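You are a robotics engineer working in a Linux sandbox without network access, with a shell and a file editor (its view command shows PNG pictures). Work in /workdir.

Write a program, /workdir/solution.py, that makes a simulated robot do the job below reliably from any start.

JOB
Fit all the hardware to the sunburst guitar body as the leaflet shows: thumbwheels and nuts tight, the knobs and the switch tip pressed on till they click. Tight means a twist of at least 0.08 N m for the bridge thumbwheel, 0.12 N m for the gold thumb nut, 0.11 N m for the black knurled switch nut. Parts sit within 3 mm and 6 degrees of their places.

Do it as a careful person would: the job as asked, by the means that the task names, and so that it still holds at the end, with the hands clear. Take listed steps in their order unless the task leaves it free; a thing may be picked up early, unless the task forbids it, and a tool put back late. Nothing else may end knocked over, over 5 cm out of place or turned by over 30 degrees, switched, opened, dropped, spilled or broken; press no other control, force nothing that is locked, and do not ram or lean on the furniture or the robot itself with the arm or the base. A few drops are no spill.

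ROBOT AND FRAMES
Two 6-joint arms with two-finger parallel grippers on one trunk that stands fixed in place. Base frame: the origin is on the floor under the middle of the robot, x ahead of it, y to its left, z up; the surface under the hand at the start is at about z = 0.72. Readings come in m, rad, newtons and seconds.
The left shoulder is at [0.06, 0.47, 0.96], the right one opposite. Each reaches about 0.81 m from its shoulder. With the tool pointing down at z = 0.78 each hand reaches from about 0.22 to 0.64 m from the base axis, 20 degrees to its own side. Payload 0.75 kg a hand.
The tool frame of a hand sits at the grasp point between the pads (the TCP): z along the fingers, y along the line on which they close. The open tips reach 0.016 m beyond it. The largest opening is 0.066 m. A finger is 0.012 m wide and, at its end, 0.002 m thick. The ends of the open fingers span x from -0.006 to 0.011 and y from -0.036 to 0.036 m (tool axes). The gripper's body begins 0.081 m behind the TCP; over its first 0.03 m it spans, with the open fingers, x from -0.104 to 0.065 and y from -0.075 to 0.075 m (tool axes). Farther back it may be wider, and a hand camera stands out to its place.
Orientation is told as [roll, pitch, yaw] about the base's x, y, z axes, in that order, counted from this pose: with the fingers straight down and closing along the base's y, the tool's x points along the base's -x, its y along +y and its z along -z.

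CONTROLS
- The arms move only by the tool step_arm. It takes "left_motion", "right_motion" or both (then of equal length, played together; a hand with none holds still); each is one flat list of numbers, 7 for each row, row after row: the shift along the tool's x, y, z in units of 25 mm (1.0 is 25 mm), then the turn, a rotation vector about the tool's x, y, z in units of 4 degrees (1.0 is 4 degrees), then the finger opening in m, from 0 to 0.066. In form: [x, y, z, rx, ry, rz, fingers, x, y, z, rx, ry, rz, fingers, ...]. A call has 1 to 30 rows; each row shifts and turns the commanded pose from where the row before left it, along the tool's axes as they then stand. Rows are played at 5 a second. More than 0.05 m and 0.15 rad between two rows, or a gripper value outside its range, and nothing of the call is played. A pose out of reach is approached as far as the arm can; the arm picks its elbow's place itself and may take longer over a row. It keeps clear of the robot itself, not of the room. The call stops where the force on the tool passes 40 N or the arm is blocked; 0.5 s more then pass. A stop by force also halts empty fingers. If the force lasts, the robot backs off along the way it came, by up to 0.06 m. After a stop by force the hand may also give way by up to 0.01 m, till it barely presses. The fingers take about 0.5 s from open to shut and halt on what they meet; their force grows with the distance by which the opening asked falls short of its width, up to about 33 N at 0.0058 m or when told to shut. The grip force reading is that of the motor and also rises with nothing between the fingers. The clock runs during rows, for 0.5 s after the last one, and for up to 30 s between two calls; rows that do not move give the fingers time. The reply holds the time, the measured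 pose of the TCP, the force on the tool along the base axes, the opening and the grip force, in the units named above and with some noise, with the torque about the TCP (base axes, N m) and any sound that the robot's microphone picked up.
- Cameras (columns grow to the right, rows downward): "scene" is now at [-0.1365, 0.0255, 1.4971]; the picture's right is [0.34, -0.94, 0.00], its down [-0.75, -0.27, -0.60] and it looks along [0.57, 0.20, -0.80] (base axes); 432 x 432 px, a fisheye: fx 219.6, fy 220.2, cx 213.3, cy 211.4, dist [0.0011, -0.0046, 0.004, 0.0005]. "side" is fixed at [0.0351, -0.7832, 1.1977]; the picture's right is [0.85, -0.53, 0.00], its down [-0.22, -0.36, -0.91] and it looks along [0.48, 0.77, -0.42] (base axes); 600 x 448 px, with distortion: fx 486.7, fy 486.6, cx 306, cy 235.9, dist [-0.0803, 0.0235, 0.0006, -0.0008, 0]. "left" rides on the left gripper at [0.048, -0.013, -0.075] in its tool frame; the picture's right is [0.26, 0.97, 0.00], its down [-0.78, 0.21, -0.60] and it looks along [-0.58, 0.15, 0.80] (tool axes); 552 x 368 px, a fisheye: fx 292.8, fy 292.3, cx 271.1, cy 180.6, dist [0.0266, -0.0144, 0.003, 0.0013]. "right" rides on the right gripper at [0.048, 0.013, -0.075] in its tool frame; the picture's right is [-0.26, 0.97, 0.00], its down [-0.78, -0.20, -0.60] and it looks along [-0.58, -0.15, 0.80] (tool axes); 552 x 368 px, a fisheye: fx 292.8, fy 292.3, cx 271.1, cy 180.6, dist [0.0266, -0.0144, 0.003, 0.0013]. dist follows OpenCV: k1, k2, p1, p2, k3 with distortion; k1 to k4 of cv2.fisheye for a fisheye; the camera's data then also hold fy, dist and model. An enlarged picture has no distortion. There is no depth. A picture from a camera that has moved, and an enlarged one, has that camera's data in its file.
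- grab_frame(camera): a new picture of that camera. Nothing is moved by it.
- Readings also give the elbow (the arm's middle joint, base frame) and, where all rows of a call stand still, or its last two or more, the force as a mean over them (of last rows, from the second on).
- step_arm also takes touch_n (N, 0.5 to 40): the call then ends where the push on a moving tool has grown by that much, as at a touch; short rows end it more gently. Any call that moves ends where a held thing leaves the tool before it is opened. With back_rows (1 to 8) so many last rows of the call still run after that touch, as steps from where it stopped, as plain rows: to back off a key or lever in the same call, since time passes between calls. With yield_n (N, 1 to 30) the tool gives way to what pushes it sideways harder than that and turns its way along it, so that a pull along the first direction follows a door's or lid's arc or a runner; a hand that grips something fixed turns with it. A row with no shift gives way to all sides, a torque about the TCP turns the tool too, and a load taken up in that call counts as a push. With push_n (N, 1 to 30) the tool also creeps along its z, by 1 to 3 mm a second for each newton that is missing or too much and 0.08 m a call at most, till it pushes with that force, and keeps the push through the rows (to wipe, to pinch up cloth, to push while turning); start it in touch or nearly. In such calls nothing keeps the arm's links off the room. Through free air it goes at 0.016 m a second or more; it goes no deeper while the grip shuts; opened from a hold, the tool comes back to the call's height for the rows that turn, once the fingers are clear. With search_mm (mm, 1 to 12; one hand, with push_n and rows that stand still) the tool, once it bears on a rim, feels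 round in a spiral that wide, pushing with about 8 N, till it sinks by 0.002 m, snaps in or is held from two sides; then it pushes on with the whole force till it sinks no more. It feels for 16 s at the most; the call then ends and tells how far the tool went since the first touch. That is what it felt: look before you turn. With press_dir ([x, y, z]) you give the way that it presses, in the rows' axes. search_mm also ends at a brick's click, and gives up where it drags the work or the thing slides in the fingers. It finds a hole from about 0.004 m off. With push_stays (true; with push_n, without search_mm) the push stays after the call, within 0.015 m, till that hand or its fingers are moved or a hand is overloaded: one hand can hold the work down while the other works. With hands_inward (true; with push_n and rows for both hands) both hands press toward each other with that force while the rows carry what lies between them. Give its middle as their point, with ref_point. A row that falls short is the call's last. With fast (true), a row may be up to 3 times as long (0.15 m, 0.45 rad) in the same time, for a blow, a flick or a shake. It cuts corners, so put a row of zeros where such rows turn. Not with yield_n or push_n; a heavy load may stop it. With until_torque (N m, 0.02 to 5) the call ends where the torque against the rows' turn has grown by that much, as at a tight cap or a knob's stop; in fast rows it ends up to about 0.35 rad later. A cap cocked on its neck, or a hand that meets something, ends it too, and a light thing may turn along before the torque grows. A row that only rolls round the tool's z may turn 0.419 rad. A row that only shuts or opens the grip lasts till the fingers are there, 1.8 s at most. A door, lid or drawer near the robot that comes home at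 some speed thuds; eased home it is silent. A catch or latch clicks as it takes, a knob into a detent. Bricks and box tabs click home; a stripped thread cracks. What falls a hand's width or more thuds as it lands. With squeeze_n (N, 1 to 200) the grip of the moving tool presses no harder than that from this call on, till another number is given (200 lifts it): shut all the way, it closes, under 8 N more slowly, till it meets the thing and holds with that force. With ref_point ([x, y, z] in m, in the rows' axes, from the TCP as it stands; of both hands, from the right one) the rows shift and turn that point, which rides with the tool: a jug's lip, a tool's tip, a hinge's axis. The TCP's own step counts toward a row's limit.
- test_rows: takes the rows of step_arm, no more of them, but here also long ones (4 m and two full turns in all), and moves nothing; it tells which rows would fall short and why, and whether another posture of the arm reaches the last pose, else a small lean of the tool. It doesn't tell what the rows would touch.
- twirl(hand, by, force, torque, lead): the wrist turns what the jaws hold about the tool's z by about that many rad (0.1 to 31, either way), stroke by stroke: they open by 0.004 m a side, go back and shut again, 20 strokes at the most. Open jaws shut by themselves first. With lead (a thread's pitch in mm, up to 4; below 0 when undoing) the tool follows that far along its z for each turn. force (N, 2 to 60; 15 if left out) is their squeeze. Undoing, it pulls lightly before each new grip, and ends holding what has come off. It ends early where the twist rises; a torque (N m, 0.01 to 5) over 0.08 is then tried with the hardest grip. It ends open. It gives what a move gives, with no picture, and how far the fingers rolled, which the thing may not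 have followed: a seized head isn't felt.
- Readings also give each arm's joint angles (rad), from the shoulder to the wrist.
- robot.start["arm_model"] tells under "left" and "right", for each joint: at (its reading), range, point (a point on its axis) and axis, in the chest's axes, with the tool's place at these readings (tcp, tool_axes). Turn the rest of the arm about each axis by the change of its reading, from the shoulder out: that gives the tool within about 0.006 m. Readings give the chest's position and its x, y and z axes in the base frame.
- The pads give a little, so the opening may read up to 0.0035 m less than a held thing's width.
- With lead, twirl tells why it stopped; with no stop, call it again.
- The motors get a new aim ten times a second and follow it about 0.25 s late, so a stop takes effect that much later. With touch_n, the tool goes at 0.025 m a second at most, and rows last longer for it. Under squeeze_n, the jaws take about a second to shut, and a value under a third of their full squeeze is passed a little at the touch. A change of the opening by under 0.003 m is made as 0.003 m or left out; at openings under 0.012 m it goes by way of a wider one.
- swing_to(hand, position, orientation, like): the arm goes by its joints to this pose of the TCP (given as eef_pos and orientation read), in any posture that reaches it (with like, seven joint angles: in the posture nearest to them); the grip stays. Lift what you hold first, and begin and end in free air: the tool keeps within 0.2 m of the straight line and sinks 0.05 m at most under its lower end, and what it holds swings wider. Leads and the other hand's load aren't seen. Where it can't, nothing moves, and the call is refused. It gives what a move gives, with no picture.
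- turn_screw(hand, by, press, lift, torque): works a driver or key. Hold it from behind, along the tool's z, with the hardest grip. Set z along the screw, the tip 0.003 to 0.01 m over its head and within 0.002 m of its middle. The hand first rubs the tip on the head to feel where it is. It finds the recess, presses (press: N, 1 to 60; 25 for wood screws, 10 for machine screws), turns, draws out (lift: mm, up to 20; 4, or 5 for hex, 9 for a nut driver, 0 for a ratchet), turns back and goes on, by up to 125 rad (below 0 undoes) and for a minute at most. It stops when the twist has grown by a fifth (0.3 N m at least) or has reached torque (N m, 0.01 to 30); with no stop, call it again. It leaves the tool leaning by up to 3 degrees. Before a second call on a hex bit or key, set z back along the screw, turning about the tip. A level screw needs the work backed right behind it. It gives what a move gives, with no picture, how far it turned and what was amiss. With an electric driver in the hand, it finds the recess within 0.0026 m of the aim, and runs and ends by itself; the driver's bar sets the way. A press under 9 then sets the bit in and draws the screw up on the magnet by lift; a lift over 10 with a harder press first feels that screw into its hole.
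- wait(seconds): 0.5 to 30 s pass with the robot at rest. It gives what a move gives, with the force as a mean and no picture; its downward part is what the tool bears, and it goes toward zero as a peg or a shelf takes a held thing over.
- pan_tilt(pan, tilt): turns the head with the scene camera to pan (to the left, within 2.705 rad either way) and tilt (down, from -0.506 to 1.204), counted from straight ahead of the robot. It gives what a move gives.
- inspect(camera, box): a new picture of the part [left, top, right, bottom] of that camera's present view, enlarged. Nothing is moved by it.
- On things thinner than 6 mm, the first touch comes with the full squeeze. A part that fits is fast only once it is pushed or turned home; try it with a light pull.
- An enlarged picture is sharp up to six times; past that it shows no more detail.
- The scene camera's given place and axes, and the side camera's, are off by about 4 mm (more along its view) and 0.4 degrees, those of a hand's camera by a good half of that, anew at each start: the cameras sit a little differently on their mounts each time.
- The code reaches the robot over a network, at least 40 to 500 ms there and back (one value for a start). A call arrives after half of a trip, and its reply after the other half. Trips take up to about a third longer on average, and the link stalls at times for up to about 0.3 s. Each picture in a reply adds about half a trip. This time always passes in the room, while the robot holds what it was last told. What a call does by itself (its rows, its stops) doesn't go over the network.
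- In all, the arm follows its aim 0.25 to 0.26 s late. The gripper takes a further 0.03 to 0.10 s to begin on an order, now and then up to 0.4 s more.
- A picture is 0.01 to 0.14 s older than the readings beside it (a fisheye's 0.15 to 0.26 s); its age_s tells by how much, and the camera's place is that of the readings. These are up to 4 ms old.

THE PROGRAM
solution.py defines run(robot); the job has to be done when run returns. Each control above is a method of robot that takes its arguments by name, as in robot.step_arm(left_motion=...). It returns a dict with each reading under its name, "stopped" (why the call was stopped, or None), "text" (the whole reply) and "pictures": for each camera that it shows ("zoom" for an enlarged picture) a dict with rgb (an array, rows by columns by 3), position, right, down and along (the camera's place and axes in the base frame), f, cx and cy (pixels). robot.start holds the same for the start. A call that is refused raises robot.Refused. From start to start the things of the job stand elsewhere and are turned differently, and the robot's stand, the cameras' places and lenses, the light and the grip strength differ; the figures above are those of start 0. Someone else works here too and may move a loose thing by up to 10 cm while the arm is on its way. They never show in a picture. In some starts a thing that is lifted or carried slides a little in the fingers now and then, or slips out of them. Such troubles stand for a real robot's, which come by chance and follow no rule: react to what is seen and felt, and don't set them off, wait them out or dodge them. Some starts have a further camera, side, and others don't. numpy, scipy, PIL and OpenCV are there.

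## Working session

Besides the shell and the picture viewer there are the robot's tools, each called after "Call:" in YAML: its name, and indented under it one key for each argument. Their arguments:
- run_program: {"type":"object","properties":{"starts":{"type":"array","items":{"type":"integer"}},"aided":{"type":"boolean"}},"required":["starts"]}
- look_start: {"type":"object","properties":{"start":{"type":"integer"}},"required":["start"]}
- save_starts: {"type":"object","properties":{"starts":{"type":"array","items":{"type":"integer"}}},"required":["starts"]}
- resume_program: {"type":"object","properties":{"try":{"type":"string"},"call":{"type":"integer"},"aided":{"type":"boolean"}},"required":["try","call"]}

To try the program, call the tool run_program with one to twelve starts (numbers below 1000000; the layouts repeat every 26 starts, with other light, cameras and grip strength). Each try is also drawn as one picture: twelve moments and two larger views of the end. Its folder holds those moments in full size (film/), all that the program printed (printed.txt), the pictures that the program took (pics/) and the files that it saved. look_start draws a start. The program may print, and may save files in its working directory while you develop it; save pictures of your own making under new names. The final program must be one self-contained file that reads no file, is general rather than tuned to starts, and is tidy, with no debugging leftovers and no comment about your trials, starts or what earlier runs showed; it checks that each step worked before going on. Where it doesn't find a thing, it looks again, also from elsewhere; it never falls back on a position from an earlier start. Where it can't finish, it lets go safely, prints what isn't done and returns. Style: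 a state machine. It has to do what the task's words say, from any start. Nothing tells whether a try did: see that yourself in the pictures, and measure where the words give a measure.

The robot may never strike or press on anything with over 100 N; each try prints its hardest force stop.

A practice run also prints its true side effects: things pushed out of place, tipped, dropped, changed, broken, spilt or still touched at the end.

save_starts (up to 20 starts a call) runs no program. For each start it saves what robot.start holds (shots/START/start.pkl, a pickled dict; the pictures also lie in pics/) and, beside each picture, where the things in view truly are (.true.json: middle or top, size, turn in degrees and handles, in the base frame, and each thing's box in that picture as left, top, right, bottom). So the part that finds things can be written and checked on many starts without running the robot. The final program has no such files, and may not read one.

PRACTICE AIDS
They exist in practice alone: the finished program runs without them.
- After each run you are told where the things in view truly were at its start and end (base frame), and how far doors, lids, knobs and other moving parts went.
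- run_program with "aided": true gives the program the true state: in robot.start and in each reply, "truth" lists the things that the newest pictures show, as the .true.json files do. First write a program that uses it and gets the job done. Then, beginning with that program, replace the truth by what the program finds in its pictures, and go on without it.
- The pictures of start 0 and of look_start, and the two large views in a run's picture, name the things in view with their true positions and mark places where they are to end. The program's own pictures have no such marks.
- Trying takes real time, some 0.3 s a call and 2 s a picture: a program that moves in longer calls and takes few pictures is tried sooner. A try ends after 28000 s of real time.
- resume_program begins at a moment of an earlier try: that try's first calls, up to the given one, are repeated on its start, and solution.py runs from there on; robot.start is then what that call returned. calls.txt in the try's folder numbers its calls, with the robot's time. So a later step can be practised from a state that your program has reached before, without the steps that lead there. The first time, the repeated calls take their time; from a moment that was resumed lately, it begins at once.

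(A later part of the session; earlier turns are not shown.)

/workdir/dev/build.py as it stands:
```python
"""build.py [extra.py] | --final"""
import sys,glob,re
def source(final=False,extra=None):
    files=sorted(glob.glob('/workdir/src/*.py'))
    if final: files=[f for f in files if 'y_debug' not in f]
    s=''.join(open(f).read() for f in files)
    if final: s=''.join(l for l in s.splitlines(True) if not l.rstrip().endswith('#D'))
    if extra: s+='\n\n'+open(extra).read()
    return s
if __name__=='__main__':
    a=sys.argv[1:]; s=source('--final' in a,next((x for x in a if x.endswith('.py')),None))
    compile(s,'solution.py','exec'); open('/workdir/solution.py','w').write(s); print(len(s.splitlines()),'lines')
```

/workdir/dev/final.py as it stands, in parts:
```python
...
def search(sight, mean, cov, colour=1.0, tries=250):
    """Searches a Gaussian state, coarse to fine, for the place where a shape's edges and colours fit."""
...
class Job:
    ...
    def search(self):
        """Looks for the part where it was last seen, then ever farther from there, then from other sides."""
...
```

Call:
run_program:
  starts: [312,337,315,316,317,363,319,389]

```text
start 312: the program ran to its end; ended at 514 s after 227 calls; force stops 0; side effects: gt wheel1 is still touched; gt wheel1 does not stay where it was left; picture: runs/036_start312/film.png
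truly, at the start (base frame, m): cream twin-coil pickup middle [0.59, 0.335, 0.742], turned -90.0 degrees; pickup ring middle [0.583, 0.433, 0.733], turned 25.0 degrees; black twin-coil pickup middle [0.47, 0.321, 0.742], turned -117.0 degrees; pickup ring middle [0.475, 0.418, 0.733], turned -90.0 degrees; narrow copper coil middle [0.335, 0.315, 0.742], turned -53.0 degrees; white coil cover middle [0.357, 0.393, 0.736], turned 47.0 degrees; six-saddle bridge middle [0.489, -0.319, 0.736], turned -84.0 degrees; gold tailpiece middle [0.614, -0.333, 0.735], turned -78.0 degrees; cream switch washer middle [0.385, -0.255, 0.738], turned -90.0 degrees; barrel jack middle [0.433, -0.388, 0.743], turned 87.0 degrees; bridge thumbwheel middle [0.352, -0.321, 0.732], turned 8.0 degrees; gold thumb nut middle [0.289, -0.257, 0.726], turned 31.0 degrees; bridge thumbwheel middle [0.476, -0.245, 0.732], turned -173.0 degrees; gold thumb nut middle [0.499, -0.397, 0.735], turned -109.0 degrees; amber speed knob middle [0.334, -0.271, 0.736], turned 22.0 degrees; amber speed knob middle [0.29, -0.365, 0.732], turned 153.0 degrees
truly, at the end (base frame, m): cream twin-coil pickup middle [0.59, 0.335, 0.742], turned -90.0 degrees; pickup ring middle [0.583, 0.433, 0.733], turned 25.0 degrees; black twin-coil pickup middle [0.47, 0.321, 0.742], turned -117.0 degrees; pickup ring middle [0.475, 0.418, 0.733], turned -90.0 degrees; narrow copper coil middle [0.335, 0.315, 0.742], turned -53.0 degrees; white coil cover middle [0.357, 0.393, 0.736], turned 47.0 degrees; six-saddle bridge middle [0.489, -0.319, 0.736], turned -84.0 degrees; gold tailpiece middle [0.614, -0.333, 0.735], turned -78.0 degrees; cream switch washer middle [0.385, -0.255, 0.738], turned -90.0 degrees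; barrel jack middle [0.433, -0.388, 0.743], turned 87.0 degrees; bridge thumbwheel middle [0.438, 0.128, 0.779], turned -165.0 degrees; gold thumb nut middle [0.289, -0.257, 0.726], turned 31.0 degrees; bridge thumbwheel middle [0.386, 0.026, 0.783], turned 170.0 degrees; gold thumb nut middle [0.499, -0.397, 0.735], turned -109.0 degrees; amber speed knob middle [0.334, -0.271, 0.736], turned 22.0 degrees; amber speed knob middle [0.29, -0.365, 0.732], turned 155.0 degrees
Fitted: thumbwheel
time up

start 337: the program ran to its end; ended at 479 s after 247 calls; force stops 0; side effects: gt wheel1 is still touched; picture: runs/036_start337/film.png
truly, at the start (base frame, m): cream twin-coil pickup middle [0.49, 0.435, 0.742], turned -90.0 degrees; pickup ring middle [0.49, 0.518, 0.733], turned -90.0 degrees; black twin-coil pickup middle [0.407, 0.461, 0.742], turned -90.0 degrees; pickup ring middle [0.375, 0.518, 0.733], turned -90.0 degrees; narrow copper coil middle [0.331, 0.442, 0.742], turned -146.0 degrees; white coil cover middle [0.243, 0.487, 0.736], turned 53.0 degrees; six-saddle bridge middle [0.473, -0.173, 0.736], turned -87.0 degrees; gold tailpiece middle [0.51, -0.262, 0.735], turned 132.0 degrees; cream switch washer middle [0.285, -0.155, 0.738], turned -90.0 degrees; barrel jack middle [0.42, -0.288, 0.743], turned 11.0 degrees; bridge thumbwheel middle [0.301, -0.188, 0.732], turned 158.0 degrees; gold thumb nut middle [0.38, -0.26, 0.735], turned -67.0 degrees; bridge thumbwheel middle [0.397, -0.18, 0.732], turned -135.0 degrees; gold thumb nut middle [0.218, -0.342, 0.727], turned 176.0 degrees; amber speed knob middle [0.235, -0.155, 0.736], turned -90.0 degrees; amber speed knob middle [0.187, -0.204, 0.727], turned 122.0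 degrees
truly, at the end (base frame, m): cream twin-coil pickup middle [0.49, 0.435, 0.742], turned -90.0 degrees; pickup ring middle [0.49, 0.518, 0.733], turned -90.0 degrees; black twin-coil pickup middle [0.407, 0.461, 0.742], turned -90.0 degrees; pickup ring middle [0.375, 0.518, 0.733], turned -90.0 degrees; narrow copper coil middle [0.331, 0.442, 0.742], turned -146.0 degrees; white coil cover middle [0.243, 0.487, 0.736], turned 53.0 degrees; six-saddle bridge middle [0.473, -0.173, 0.736], turned -87.0 degrees; gold tailpiece middle [0.51, -0.262, 0.735], turned 132.0 degrees; cream switch washer middle [0.285, -0.155, 0.738], turned -90.0 degrees; barrel jack middle [0.42, -0.288, 0.743], turned 11.0 degrees; bridge thumbwheel middle [0.337, 0.228, 0.779], turned -68.0 degrees; gold thumb nut middle [0.38, -0.26, 0.735], turned -67.0 degrees; bridge thumbwheel middle [0.411, 0.229, 0.781], turned -59.0 degrees; gold thumb nut middle [0.218, -0.342, 0.727], turned 176.0 degrees; amber speed knob middle [0.235, -0.155, 0.736], turned -90.0 degrees; amber speed knob middle [0.187, -0.204, 0.727], turned 122.0 degrees
Fitted: thumbwheel
time up

start 315: the program ran to its end; ended at 494 s after 221 calls; force stops 0; side effects: gt lock0 is still touched; picture: runs/036_start315/film.png
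truly, at the start (base frame, m): cream twin-coil pickup middle [0.429, 0.526, 0.742], turned 88.0 degrees; pickup ring middle [0.607, 0.512, 0.733], turned -177.0 degrees; black twin-coil pickup middle [0.505, 0.419, 0.742], turned 50.0 degrees; pickup ring middle [0.525, 0.518, 0.733], turned -90.0 degrees; narrow copper coil middle [0.404, 0.393, 0.742], turned 82.0 degrees; white coil cover middle [0.356, 0.493, 0.736], turned -19.0 degrees; six-saddle bridge middle [0.62, -0.19, 0.736], turned -90.0 degrees; gold tailpiece middle [0.634, -0.271, 0.735], turned -81.0 degrees; cream switch washer middle [0.435, -0.155, 0.738], turned -90.0 degrees; barrel jack middle [0.468, -0.28, 0.743], turned -170.0 degrees; bridge thumbwheel middle [0.611, -0.151, 0.732], turned 114.0 degrees; gold thumb nut middle [0.464, -0.243, 0.735], turned -177.0 degrees; bridge thumbwheel middle [0.585, -0.224, 0.732], turned -160.0 degrees; gold thumb nut middle [0.358, -0.305, 0.735], turned -137.0 degrees; amber speed knob middle [0.385, -0.155, 0.736], turned -90.0 degrees; amber speed knob middle [0.539, -0.174, 0.736], turned -133.0 degrees
truly, at the end (base frame, m): cream twin-coil pickup middle [0.429, 0.526, 0.742], turned 88.0 degrees; pickup ring middle [0.607, 0.512, 0.733], turned -177.0 degrees; black twin-coil pickup middle [0.505, 0.419, 0.742], turned 50.0 degrees; pickup ring middle [0.525, 0.518, 0.733], turned -90.0 degrees; narrow copper coil middle [0.404, 0.393, 0.742], turned 83.0 degrees; white coil cover middle [0.356, 0.493, 0.736], turned -19.0 degrees; six-saddle bridge middle [0.62, -0.19, 0.736], turned -90.0 degrees; gold tailpiece middle [0.524, 0.275, 0.783], turned 90.0 degrees; cream switch washer middle [0.435, -0.155, 0.738], turned -90.0 degrees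; barrel jack middle [0.468, -0.28, 0.743], turned -169.0 degrees; bridge thumbwheel middle [0.611, -0.151, 0.732], turned 114.0 degrees; gold thumb nut middle [0.483, 0.275, 0.797], turned 149.0 degrees; bridge thumbwheel middle [0.585, -0.224, 0.732], turned -160.0 degrees; gold thumb nut middle [0.358, -0.305, 0.735], turned -137.0 degrees; amber speed knob middle [0.385, -0.155, 0.736], turned -90.0 degrees; amber speed knob middle [0.539, -0.174, 0.736], turned -133.0 degrees
Fitted: tailpiece
time up

start 316: the program ran to its end; ended at 290 s after 188 calls; force stops 0; side effects: none; picture: runs/036_start316/film.png
truly, at the start (base frame, m): cream twin-coil pickup middle [0.687, 0.208, 0.742], turned 76.0 degrees; pickup ring middle [0.69, 0.318, 0.733], turned -90.0 degrees; black twin-coil pickup middle [0.534, 0.24, 0.742], turned 3.0 degrees; pickup ring middle [0.575, 0.318, 0.733], turned -90.0 degrees; narrow copper coil middle [0.461, 0.211, 0.742], turned 92.0 degrees; white coil cover middle [0.445, 0.334, 0.736], turned -113.0 degrees; six-saddle bridge middle [0.623, -0.367, 0.736], turned -94.0 degrees; gold tailpiece middle [0.67, -0.465, 0.735], turned -90.0 degrees; cream switch washer middle [0.485, -0.355, 0.738], turned -90.0 degrees; barrel jack middle [0.664, -0.521, 0.743], turned 175.0 degrees; bridge thumbwheel middle [0.638, -0.429, 0.732], turned -29.0 degrees; gold thumb nut middle [0.452, -0.415, 0.735], turned 13.0 degrees; bridge thumbwheel middle [0.696, -0.363, 0.732], turned -122.0 degrees; gold thumb nut middle [0.578, -0.493, 0.735], turned -92.0 degrees; amber speed knob middle [0.392, -0.354, 0.732], turned 68.0 degrees; amber speed knob middle [0.457, -0.456, 0.736], turned -29.0 degrees
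truly, at the end (base frame, m): cream twin-coil pickup middle [0.687, 0.208, 0.742], turned 76.0 degrees; pickup ring middle [0.575, -0.027, 0.778], turned -90.0 degrees; black twin-coil pickup middle [0.574, -0.028, 0.773], turned -90.0 degrees; pickup ring middle [0.575, 0.318, 0.733], turned -90.0 degrees; narrow copper coil middle [0.461, 0.211, 0.742], turned 92.0 degrees; white coil cover middle [0.445, 0.334, 0.736], turned -113.0 degrees; six-saddle bridge middle [0.623, -0.367, 0.736], turned -94.0 degrees; gold tailpiece middle [0.67, -0.465, 0.735], turned -90.0 degrees; cream switch washer middle [0.485, -0.355, 0.738], turned -90.0 degrees; barrel jack middle [0.664, -0.521, 0.743], turned 175.0 degrees; bridge thumbwheel middle [0.638, -0.429, 0.732], turned -29.0 degrees; gold thumb nut middle [0.452, -0.415, 0.735], turned 13.0 degrees; bridge thumbwheel middle [0.696, -0.363, 0.732], turned -122.0 degrees; gold thumb nut middle [0.578, -0.493, 0.735], turned -92.0 degrees; amber speed knob middle [0.392, -0.354, 0.732], turned 68.0 degrees; amber speed knob middle [0.457, -0.456, 0.736], turned -29.0 degrees
Fitted: black pickup
Fitted: pickup ring
All the hardware is fitted.

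start 317: the program ran to its end; ended at 214 s after 131 calls; force stops 0; side effects: none; picture: runs/036_start317/film.png
truly, at the start (base frame, m): cream twin-coil pickup middle [0.59, 0.335, 0.742], turned -90.0 degrees; pickup ring middle [0.569, 0.396, 0.733], turned 92.0 degrees; black twin-coil pickup middle [0.473, 0.305, 0.742], turned -130.0 degrees; pickup ring middle [0.404, 0.436, 0.733], turned 49.0 degrees; narrow copper coil middle [0.305, 0.366, 0.742], turned -42.0 degrees; white coil cover middle [0.338, 0.293, 0.736], turned 92.0 degrees; six-saddle bridge middle [0.57, -0.29, 0.736], turned -90.0 degrees; gold tailpiece middle [0.57, -0.365, 0.735], turned -90.0 degrees; cream switch washer middle [0.385, -0.255, 0.738], turned -90.0 degrees; barrel jack middle [0.443, -0.398, 0.743], turned -9.0 degrees; bridge thumbwheel middle [0.283, -0.259, 0.723], turned -108.0 degrees; gold thumb nut middle [0.496, -0.322, 0.735], turned 26.0 degrees; bridge thumbwheel middle [0.478, -0.267, 0.732], turned -62.0 degrees; gold thumb nut middle [0.569, -0.412, 0.735], turned 83.0 degrees; amber speed knob middle [0.328, -0.299, 0.736], turned -139.0 degrees; amber speed knob middle [0.283, -0.313, 0.727], turned -161.0 degrees
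truly, at the end (base frame, m): cream twin-coil pickup middle [0.59, 0.335, 0.742], turned -90.0 degrees; pickup ring middle [0.569, 0.396, 0.733], turned 92.0 degrees; black twin-coil pickup middle [0.473, 0.305, 0.742], turned -130.0 degrees; pickup ring middle [0.404, 0.436, 0.733], turned 49.0 degrees; narrow copper coil middle [0.475, 0.026, 0.773], turned 90.0 degrees; white coil cover middle [0.476, 0.026, 0.782], turned -90.0 degrees; six-saddle bridge middle [0.57, -0.29, 0.736], turned -90.0 degrees; gold tailpiece middle [0.57, -0.365, 0.735], turned -90.0 degrees; cream switch washer middle [0.385, -0.255, 0.738], turned -90.0 degrees; barrel jack middle [0.443, -0.398, 0.743], turned -9.0 degrees; bridge thumbwheel middle [0.283, -0.259, 0.723], turned -108.0 degrees; gold thumb nut middle [0.496, -0.322, 0.735], turned 26.0 degrees; bridge thumbwheel middle [0.478, -0.267, 0.732], turned -62.0 degrees; gold thumb nut middle [0.569, -0.412, 0.735], turned 83.0 degrees; amber speed knob middle [0.328, -0.299, 0.736], turned -139.0 degrees; amber speed knob middle [0.283, -0.313, 0.727], turned -161.0 degrees
Fitted: copper coil
coil cover: stopped in row 3 (left hand): the held thing left the tool; the commanded pose is now the measured one
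Fitted: coil cover
All the hardware is fitted.

start 363: the program ran to its end; ended at 236 s after 142 calls; force stops 0; side effects: none; picture: runs/036_start363/film.png
truly, at the start (base frame, m): cream twin-coil pickup middle [0.49, 0.435, 0.742], turned -90.0 degrees; pickup ring middle [0.49, 0.518, 0.733], turned -90.0 degrees; black twin-coil pickup middle [0.407, 0.461, 0.742], turned -90.0 degrees; pickup ring middle [0.375, 0.518, 0.733], turned -90.0 degrees; narrow copper coil middle [0.331, 0.442, 0.742], turned -146.0 degrees; white coil cover middle [0.243, 0.487, 0.736], turned 53.0 degrees; six-saddle bridge middle [0.473, -0.173, 0.736], turned -87.0 degrees; gold tailpiece middle [0.51, -0.262, 0.735], turned 132.0 degrees; cream switch washer middle [0.285, -0.155, 0.738], turned -90.0 degrees; barrel jack middle [0.42, -0.288, 0.743], turned 11.0 degrees; bridge thumbwheel middle [0.301, -0.188, 0.732], turned 158.0 degrees; gold thumb nut middle [0.38, -0.26, 0.735], turned -67.0 degrees; bridge thumbwheel middle [0.397, -0.18, 0.732], turned -135.0 degrees; gold thumb nut middle [0.218, -0.342, 0.727], turned 176.0 degrees; amber speed knob middle [0.235, -0.155, 0.736], turned -90.0 degrees; amber speed knob middle [0.187, -0.204, 0.727], turned 122.0 degrees
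truly, at the end (base frame, m): cream twin-coil pickup middle [0.376, 0.079, 0.773], turned -90.0 degrees; pickup ring middle [0.49, 0.518, 0.733], turned -90.0 degrees; black twin-coil pickup middle [0.407, 0.459, 0.742], turned -92.0 degrees; pickup ring middle [0.376, 0.079, 0.778], turned -90.0 degrees; narrow copper coil middle [0.331, 0.442, 0.742], turned -146.0 degrees; white coil cover middle [0.243, 0.487, 0.736], turned 53.0 degrees; six-saddle bridge middle [0.473, -0.173, 0.736], turned -87.0 degrees; gold tailpiece middle [0.51, -0.262, 0.735], turned 132.0 degrees; cream switch washer middle [0.285, -0.155, 0.738], turned -90.0 degrees; barrel jack middle [0.42, -0.288, 0.743], turned 11.0 degrees; bridge thumbwheel middle [0.301, -0.188, 0.732], turned 158.0 degrees; gold thumb nut middle [0.38, -0.26, 0.735], turned -67.0 degrees; bridge thumbwheel middle [0.397, -0.18, 0.732], turned -135.0 degrees; gold thumb nut middle [0.218, -0.342, 0.727], turned 176.0 degrees; amber speed knob middle [0.235, -0.155, 0.736], turned -90.0 degrees; amber speed knob middle [0.187, -0.204, 0.727], turned 122.0 degrees
Fitted: cream pickup
Fitted: pickup ring
All the hardware is fitted.

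start 319: the program ran to its end; ended at 408 s after 195 calls; force stops 0; side effects: gt nut is still touched; picture: runs/036_start319/film.png
truly, at the start (base frame, m): cream twin-coil pickup middle [0.54, 0.285, 0.742], turned -90.0 degrees; pickup ring middle [0.54, 0.368, 0.733], turned -90.0 degrees; black twin-coil pickup middle [0.425, 0.285, 0.742], turned -90.0 degrees; pickup ring middle [0.416, 0.386, 0.733], turned 152.0 degrees; narrow copper coil middle [0.337, 0.285, 0.742], turned -120.0 degrees; white coil cover middle [0.255, 0.295, 0.736], turned -35.0 degrees; six-saddle bridge middle [0.434, -0.415, 0.736], turned -12.0 degrees; gold tailpiece middle [0.52, -0.415, 0.735], turned -90.0 degrees; cream switch washer middle [0.335, -0.305, 0.738], turned -90.0 degrees; barrel jack middle [0.525, -0.459, 0.743], turned -81.0 degrees; bridge thumbwheel middle [0.24, -0.296, 0.723], turned 127.0 degrees; gold thumb nut middle [0.241, -0.393, 0.726], turned -74.0 degrees; bridge thumbwheel middle [0.539, -0.35, 0.732], turned -10.0 degrees; gold thumb nut middle [0.479, -0.462, 0.735], turned 166.0 degrees; amber speed knob middle [0.285, -0.305, 0.736], turned -90.0 degrees; amber speed knob middle [0.285, -0.401, 0.736], turned -90.0 degrees
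truly, at the end (base frame, m): cream twin-coil pickup middle [0.54, 0.285, 0.742], turned -90.0 degrees; pickup ring middle [0.54, 0.368, 0.733], turned -90.0 degrees; black twin-coil pickup middle [0.425, 0.285, 0.742], turned -90.0 degrees; pickup ring middle [0.416, 0.386, 0.733], turned 152.0 degrees; narrow copper coil middle [0.337, 0.285, 0.742], turned -120.0 degrees; white coil cover middle [0.255, 0.295, 0.736], turned -35.0 degrees; six-saddle bridge middle [0.434, -0.415, 0.736], turned -12.0 degrees; gold tailpiece middle [0.52, -0.415, 0.735], turned -90.0 degrees; cream switch washer middle [0.503, -0.121, 0.775], turned -79.0 degrees; barrel jack middle [0.525, -0.459, 0.743], turned -81.0 degrees; bridge thumbwheel middle [0.24, -0.296, 0.723], turned 127.0 degrees; gold thumb nut middle [0.241, -0.393, 0.726], turned -74.0 degrees; bridge thumbwheel middle [0.539, -0.35, 0.732], turned -10.0 degrees; gold thumb nut middle [0.479, -0.462, 0.735], turned 166.0 degrees; amber speed knob middle [0.285, -0.305, 0.736], turned -90.0 degrees; amber speed knob middle [0.285, -0.401, 0.736], turned -90.0 degrees
Fitted: washer
time up

start 389: the program ran to its end; ended at 481 s after 236 calls; force stops 0; side effects: gt nut is still touched; picture: runs/036_start389/film.png
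truly, at the start (base frame, m): cream twin-coil pickup middle [0.49, 0.435, 0.742], turned -90.0 degrees; pickup ring middle [0.49, 0.518, 0.733], turned -90.0 degrees; black twin-coil pickup middle [0.407, 0.461, 0.742], turned -90.0 degrees; pickup ring middle [0.375, 0.518, 0.733], turned -90.0 degrees; narrow copper coil middle [0.331, 0.442, 0.742], turned -146.0 degrees; white coil cover middle [0.243, 0.487, 0.736], turned 53.0 degrees; six-saddle bridge middle [0.473, -0.173, 0.736], turned -87.0 degrees; gold tailpiece middle [0.51, -0.262, 0.735], turned 132.0 degrees; cream switch washer middle [0.285, -0.155, 0.738], turned -90.0 degrees; barrel jack middle [0.42, -0.288, 0.743], turned 11.0 degrees; bridge thumbwheel middle [0.301, -0.188, 0.732], turned 158.0 degrees; gold thumb nut middle [0.38, -0.26, 0.735], turned -67.0 degrees; bridge thumbwheel middle [0.397, -0.18, 0.732], turned -135.0 degrees; gold thumb nut middle [0.218, -0.342, 0.727], turned 176.0 degrees; amber speed knob middle [0.235, -0.155, 0.736], turned -90.0 degrees; amber speed knob middle [0.187, -0.204, 0.727], turned 122.0 degrees
truly, at the end (base frame, m): cream twin-coil pickup middle [0.49, 0.435, 0.742], turned -90.0 degrees; pickup ring middle [0.49, 0.518, 0.733], turned -90.0 degrees; black twin-coil pickup middle [0.407, 0.461, 0.742], turned -90.0 degrees; pickup ring middle [0.375, 0.518, 0.733], turned -90.0 degrees; narrow copper coil middle [0.331, 0.442, 0.742], turned -146.0 degrees; white coil cover middle [0.243, 0.487, 0.736], turned 53.0 degrees; six-saddle bridge middle [0.473, -0.173, 0.736], turned -87.0 degrees; gold tailpiece middle [0.51, -0.262, 0.735], turned 132.0 degrees; cream switch washer middle [0.459, 0.036, 0.775], turned -63.0 degrees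; barrel jack middle [0.42, -0.288, 0.743], turned 11.0 degrees; bridge thumbwheel middle [0.301, -0.188, 0.732], turned 158.0 degrees; gold thumb nut middle [0.38, -0.26, 0.735], turned -67.0 degrees; bridge thumbwheel middle [0.397, -0.18, 0.732], turned -135.0 degrees; gold thumb nut middle [0.218, -0.342, 0.727], turned 176.0 degrees; amber speed knob middle [0.235, -0.155, 0.736], turned -90.0 degrees; amber speed knob middle [0.187, -0.204, 0.727], turned 122.0 degrees
Fitted: washer
time up
```

```bash
cd /workdir; python3 dev/build.py --final; cmp solution.py dev/final.py && echo same; tail -3 solution.py; grep -c -E "_PARTIAL|TimeUp|getcwd" solution.py; for s in 312 337 315 319 389; do echo == $s twirls $(grep -c twirl runs/036_start$s/calls.txt); grep -n -E "twirl" runs/036_start$s/calls.txt | cut -c1-170; tail -3 runs/036_start$s/calls.txt | cut -c1-150; done; echo; echo earlier whole try; grep -E "twirl" runs/033_start158/calls.txt | cut -c1-150
```

```text
2705 lines
same

def run(robot):
    Job(robot).run()
0
== 312 twirls 0
225 510.4 s grab_frame
226 512.9 s step_arm
227 513.3 s grab_frame
== 337 twirls 0
245 469.4 s grab_frame
246 469.8 s inspect
247 479.4 s step_arm
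== 315 twirls 0
219 475.6 s step_arm
220 482.4 s step_arm
221 494.0 s step_arm
== 319 twirls 0
193 394.6 s step_arm
194 401.2 s step_arm
195 407.9 s step_arm
== 389 twirls 0
234 473.0 s inspect
235 474.6 s step_arm
236 481.4 s step_arm

earlier whole try
```

View /workdir/runs/036_start317/film.png

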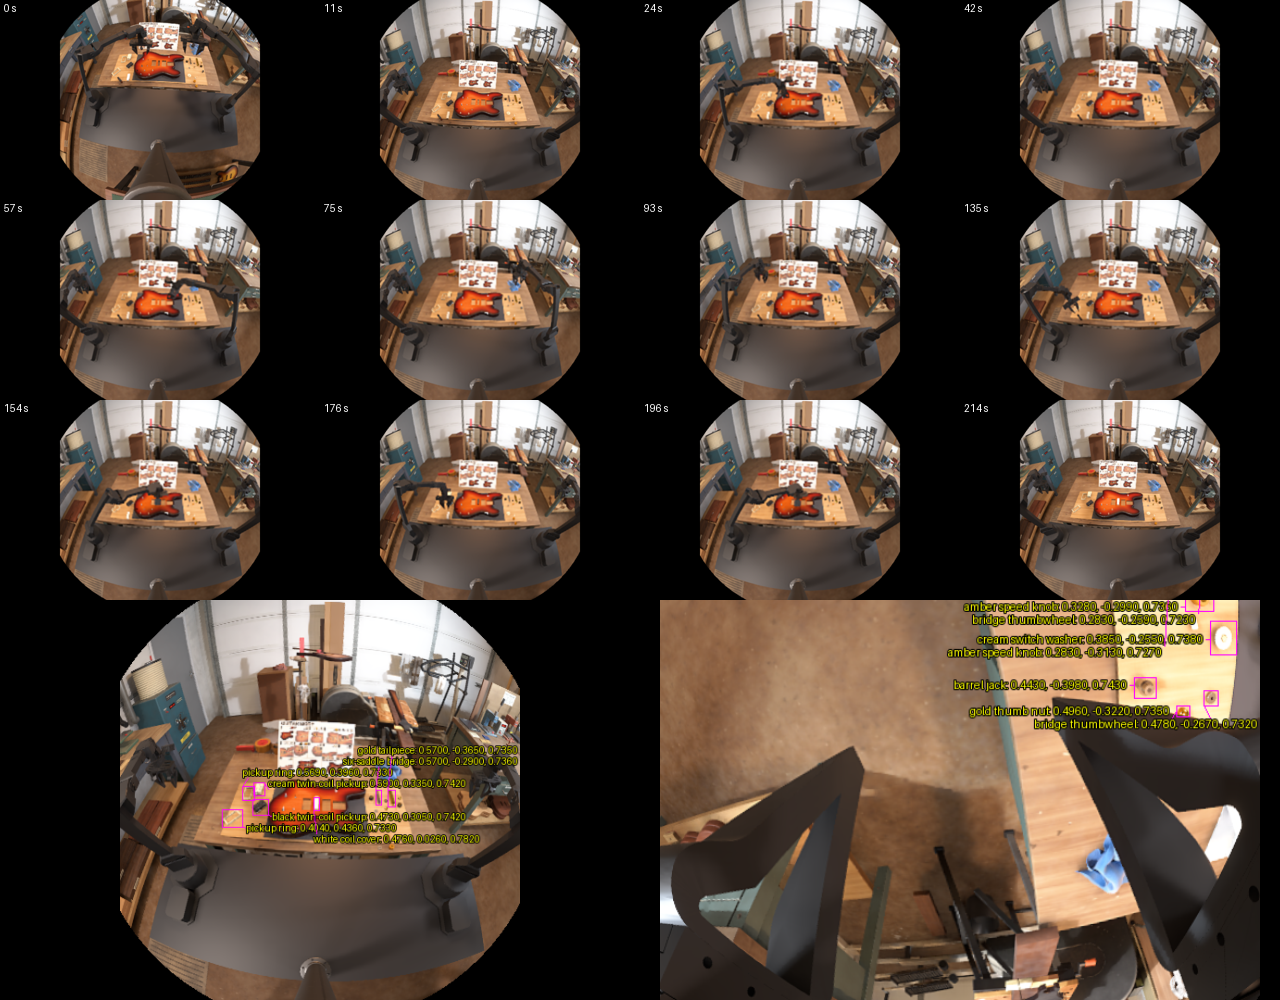

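```bash
cd /workdir; grep -E "STATE" runs/033_start158/log.txt | head -5; head -3 runs/033_start158/log.txt | cut -c1-200; python3 - <<'E'
import glob,re
for f in sorted(glob.glob('runs/033_start*/log.txt')):
    calls=[l.split() for l in open(f.replace('log.txt','calls.txt')) if l[0].isdigit()]
    out=[];prev=None
    for l in open(f):
        m=re.search(r'STATE NEXT (.*) tries \d+ real (\S+) cpu \S+ pic (\d+)',l)
        if m:
            t=float(m.group(2))
            if prev is not None and m.group(1).strip() in('thumbwheel','thumb nut','switch nut','washer','tailpiece','amber knob'): out.append('%s %d'%(m.group(1).strip().replace(' ','')[:7],t-prev))
            elif prev is None: out.append('survey %d'%t)
            prev=t
    print(f[14:17],'; '.join(out))
E
for s in 312 337 315 319 389; do echo == $s; cat runs/036_start$s/printed.txt; tail -14 runs/036_start$s/calls.txt | awk '{printf "%s:%s ",$2,$4}'; echo; done
```

```text
STATE SURVEY  tries 0 real 0.102 cpu 0.373 pic 0
STATE NEXT  tries 0 real 342 cpu 36.7 pic 30
STATE PLAN thumbwheel tries 0 real 342 cpu 36.7 pic 30
STATE PICK thumbwheel tries 1 real 349 cpu 38.2 pic 30
STATE CARRY thumbwheel tries 1 real 413 cpu 39.1 pic 34
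STATE SURVEY  tries 0 real 0.102 cpu 0.373 pic 0
L t 6.3 rows 28 miss [ -1.6  -0.3  -6.8 -32.    5.   -0.9] F [5.2 3.  2.6] Mz -0.01 gap 66 grip 0.1   
R t 8.8 rows 9 miss [ 1.2  1.  -1.4  5.  -0.  -2. ] F [ 5.7 -2.4  1.9] Mz -0.01 gap 66 grip 0   
158 survey 342; thumbwh 814; thumbwh 779; tailpie 231; thumbnu 1220; thumbnu 1220; amberkn 272; amberkn 325; washer 87; switchn 1026
159 survey 362; thumbwh 907; thumbwh 633; tailpie 191; thumbnu 1269; thumbnu 1080; amberkn 246; amberkn 322; washer 265; switchn 1540
160 survey 375; thumbwh 831; thumbwh 871; tailpie 211; thumbnu 1212; thumbnu 1128; amberkn 176; amberkn 180; washer 103; switchn 1172
161 survey 299; thumbwh 855; thumbwh 718; tailpie 195; thumbnu 1313; thumbnu 1155; amberkn 281; amberkn 323; washer 125; switchn 1468
162 survey 364; thumbwh 901; thumbwh 654; tailpie 215; thumbnu 1361; thumbnu 1117; amberkn 447; amberkn 360; washer 75; switchn 1692
163 survey 322; thumbwh 936; thumbwh 756; tailpie 234; thumbnu 1365; thumbnu 1138; amberkn 339; amberkn 310; washer 232; switchn 1144
164 survey 361; thumbwh 1000; thumbwh 762; tailpie 242; thumbnu 1230; thumbnu 1066; amberkn 282; amberkn 626; washer 146; switchn 1381
165 survey 278; thumbwh 857; thumbwh 861; tailpie 207; thumbnu 1281; thumbnu 1117; amberkn 275; amberkn 5051; washer 77; switchn 1592
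166 survey 358; thumbwh 873; thumbwh 636; tailpie 196; thumbnu 1303; thumbnu 1091; amberkn 213; amberkn 381; washer 175; switchn 1337
167 survey 248; thumbwh 1177; thumbwh 824; tailpie 247; thumbnu 1202; thumbnu 1272; amberkn 521; amberkn 201; washer 102; switchn 1750
168 survey 437; thumbwh 958; thumbwh 704; tailpie 240; thumbnu 1240; thumbnu 1001; amberkn 286; amberkn 392; washer 131; switchn 1178
169 survey 375; thumbwh 814; thumbwh 709; tailpie 221; thumbnu 1274; thumbnu 1055; amberkn 248; amberkn 358; washer 77; switchn 1223
== 312
Fitted: thumbwheel
time up
493.2:grab_frame 493.9:inspect 496.5:step_arm 496.9:inspect 498.9:step_arm 499.4:inspect 501.2:step_arm 503.4:step_arm 503.9:inspect 508.4:step_arm 510.0:step_arm 510.4:grab_frame 512.9:step_arm 513.3:grab_frame 
== 337
Fitted: thumbwheel
time up
460.2:step_arm 462.5:step_arm 462.6:grab_frame 463.0:inspect 464.9:step_arm 465.1:grab_frame 465.4:inspect 467.4:step_arm 467.6:grab_frame 467.9:inspect 469.3:step_arm 469.4:grab_frame 469.8:inspect 479.4:step_arm 
== 315
Fitted: tailpiece
time up
437.4:step_arm 438.8:step_arm 448.4:step_arm 455.3:step_arm 462.1:step_arm 466.1:step_arm 467.4:step_arm 471.8:step_arm 472.1:grab_frame 472.7:inspect 474.1:step_arm 475.6:step_arm 482.4:step_arm 494.0:step_arm 
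== 319
Fitted: washer
time up
352.9:step_arm 362.3:step_arm 368.9:step_arm 375.5:step_arm 377.3:step_arm 378.6:step_arm 382.6:step_arm 382.7:grab_frame 383.0:inspect 384.2:step_arm 385.4:step_arm 394.6:step_arm 401.2:step_arm 407.9:step_arm 
== 389
Fitted: washer
time up
447.8:step_arm 449.4:step_arm 449.6:grab_frame 450.1:inspect 451.7:step_arm 459.6:step_arm 461.8:step_arm 463.2:step_arm 470.0:step_arm 472.3:step_arm 472.5:grab_frame 473.0:inspect 474.6:step_arm 481.4:step_arm 
```

View /workdir/runs/036_start389/film.png

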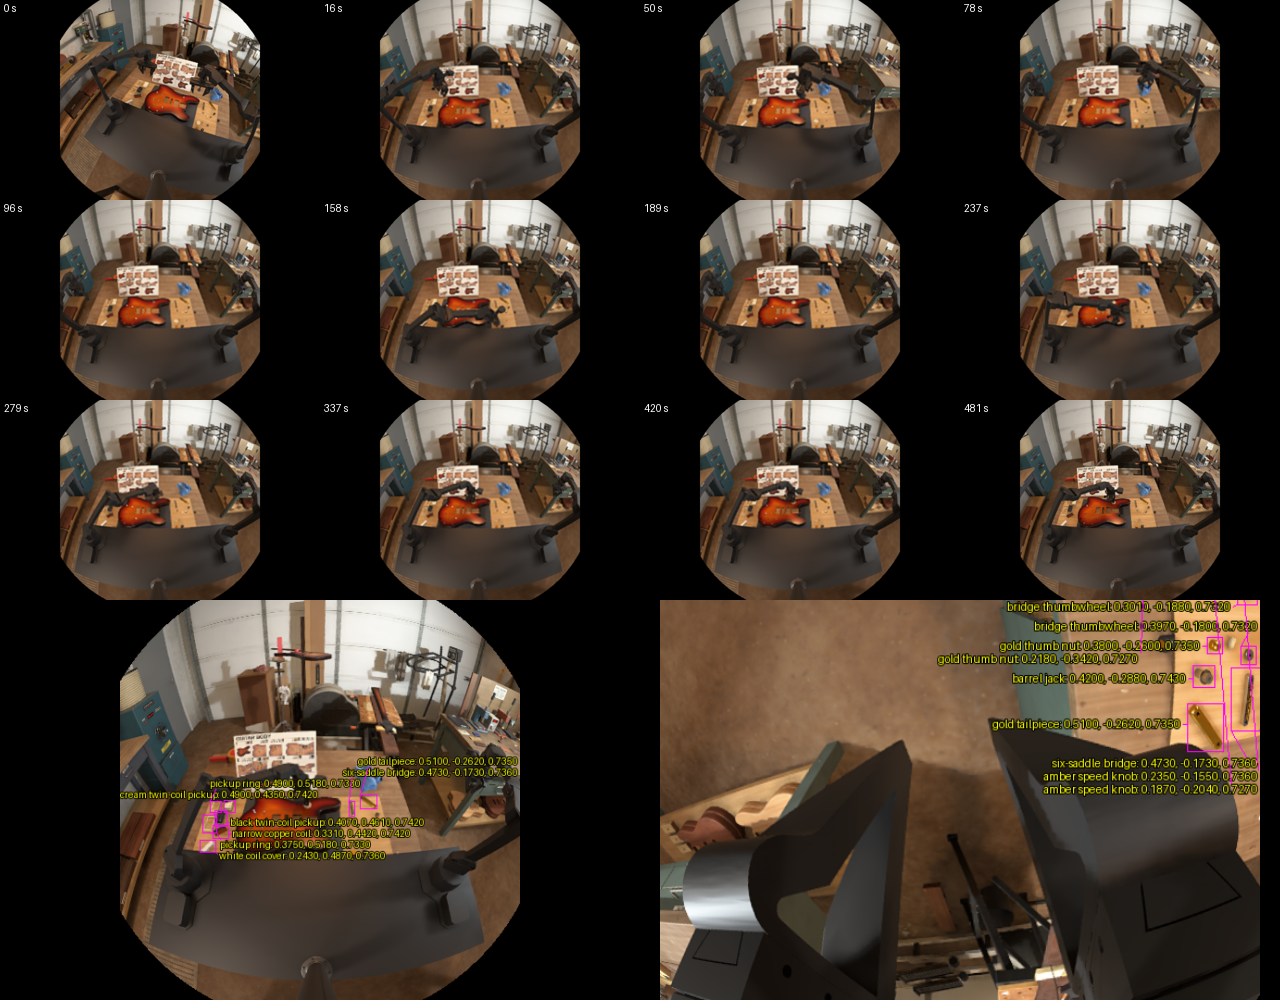

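```bash
cd /workdir; python3 -c "
g={}; exec(compile(open('solution.py').read(),'solution.py','exec'),g); print(len(g['STEPS']),'steps; run:',callable(g['run']))"; cmp solution.py dev/final.py && echo identical; grep -c -E "_PARTIAL|TimeUp|getcwd|#D|truth|open\(" solution.py
```

```text
20 steps; run: True
identical
0
```

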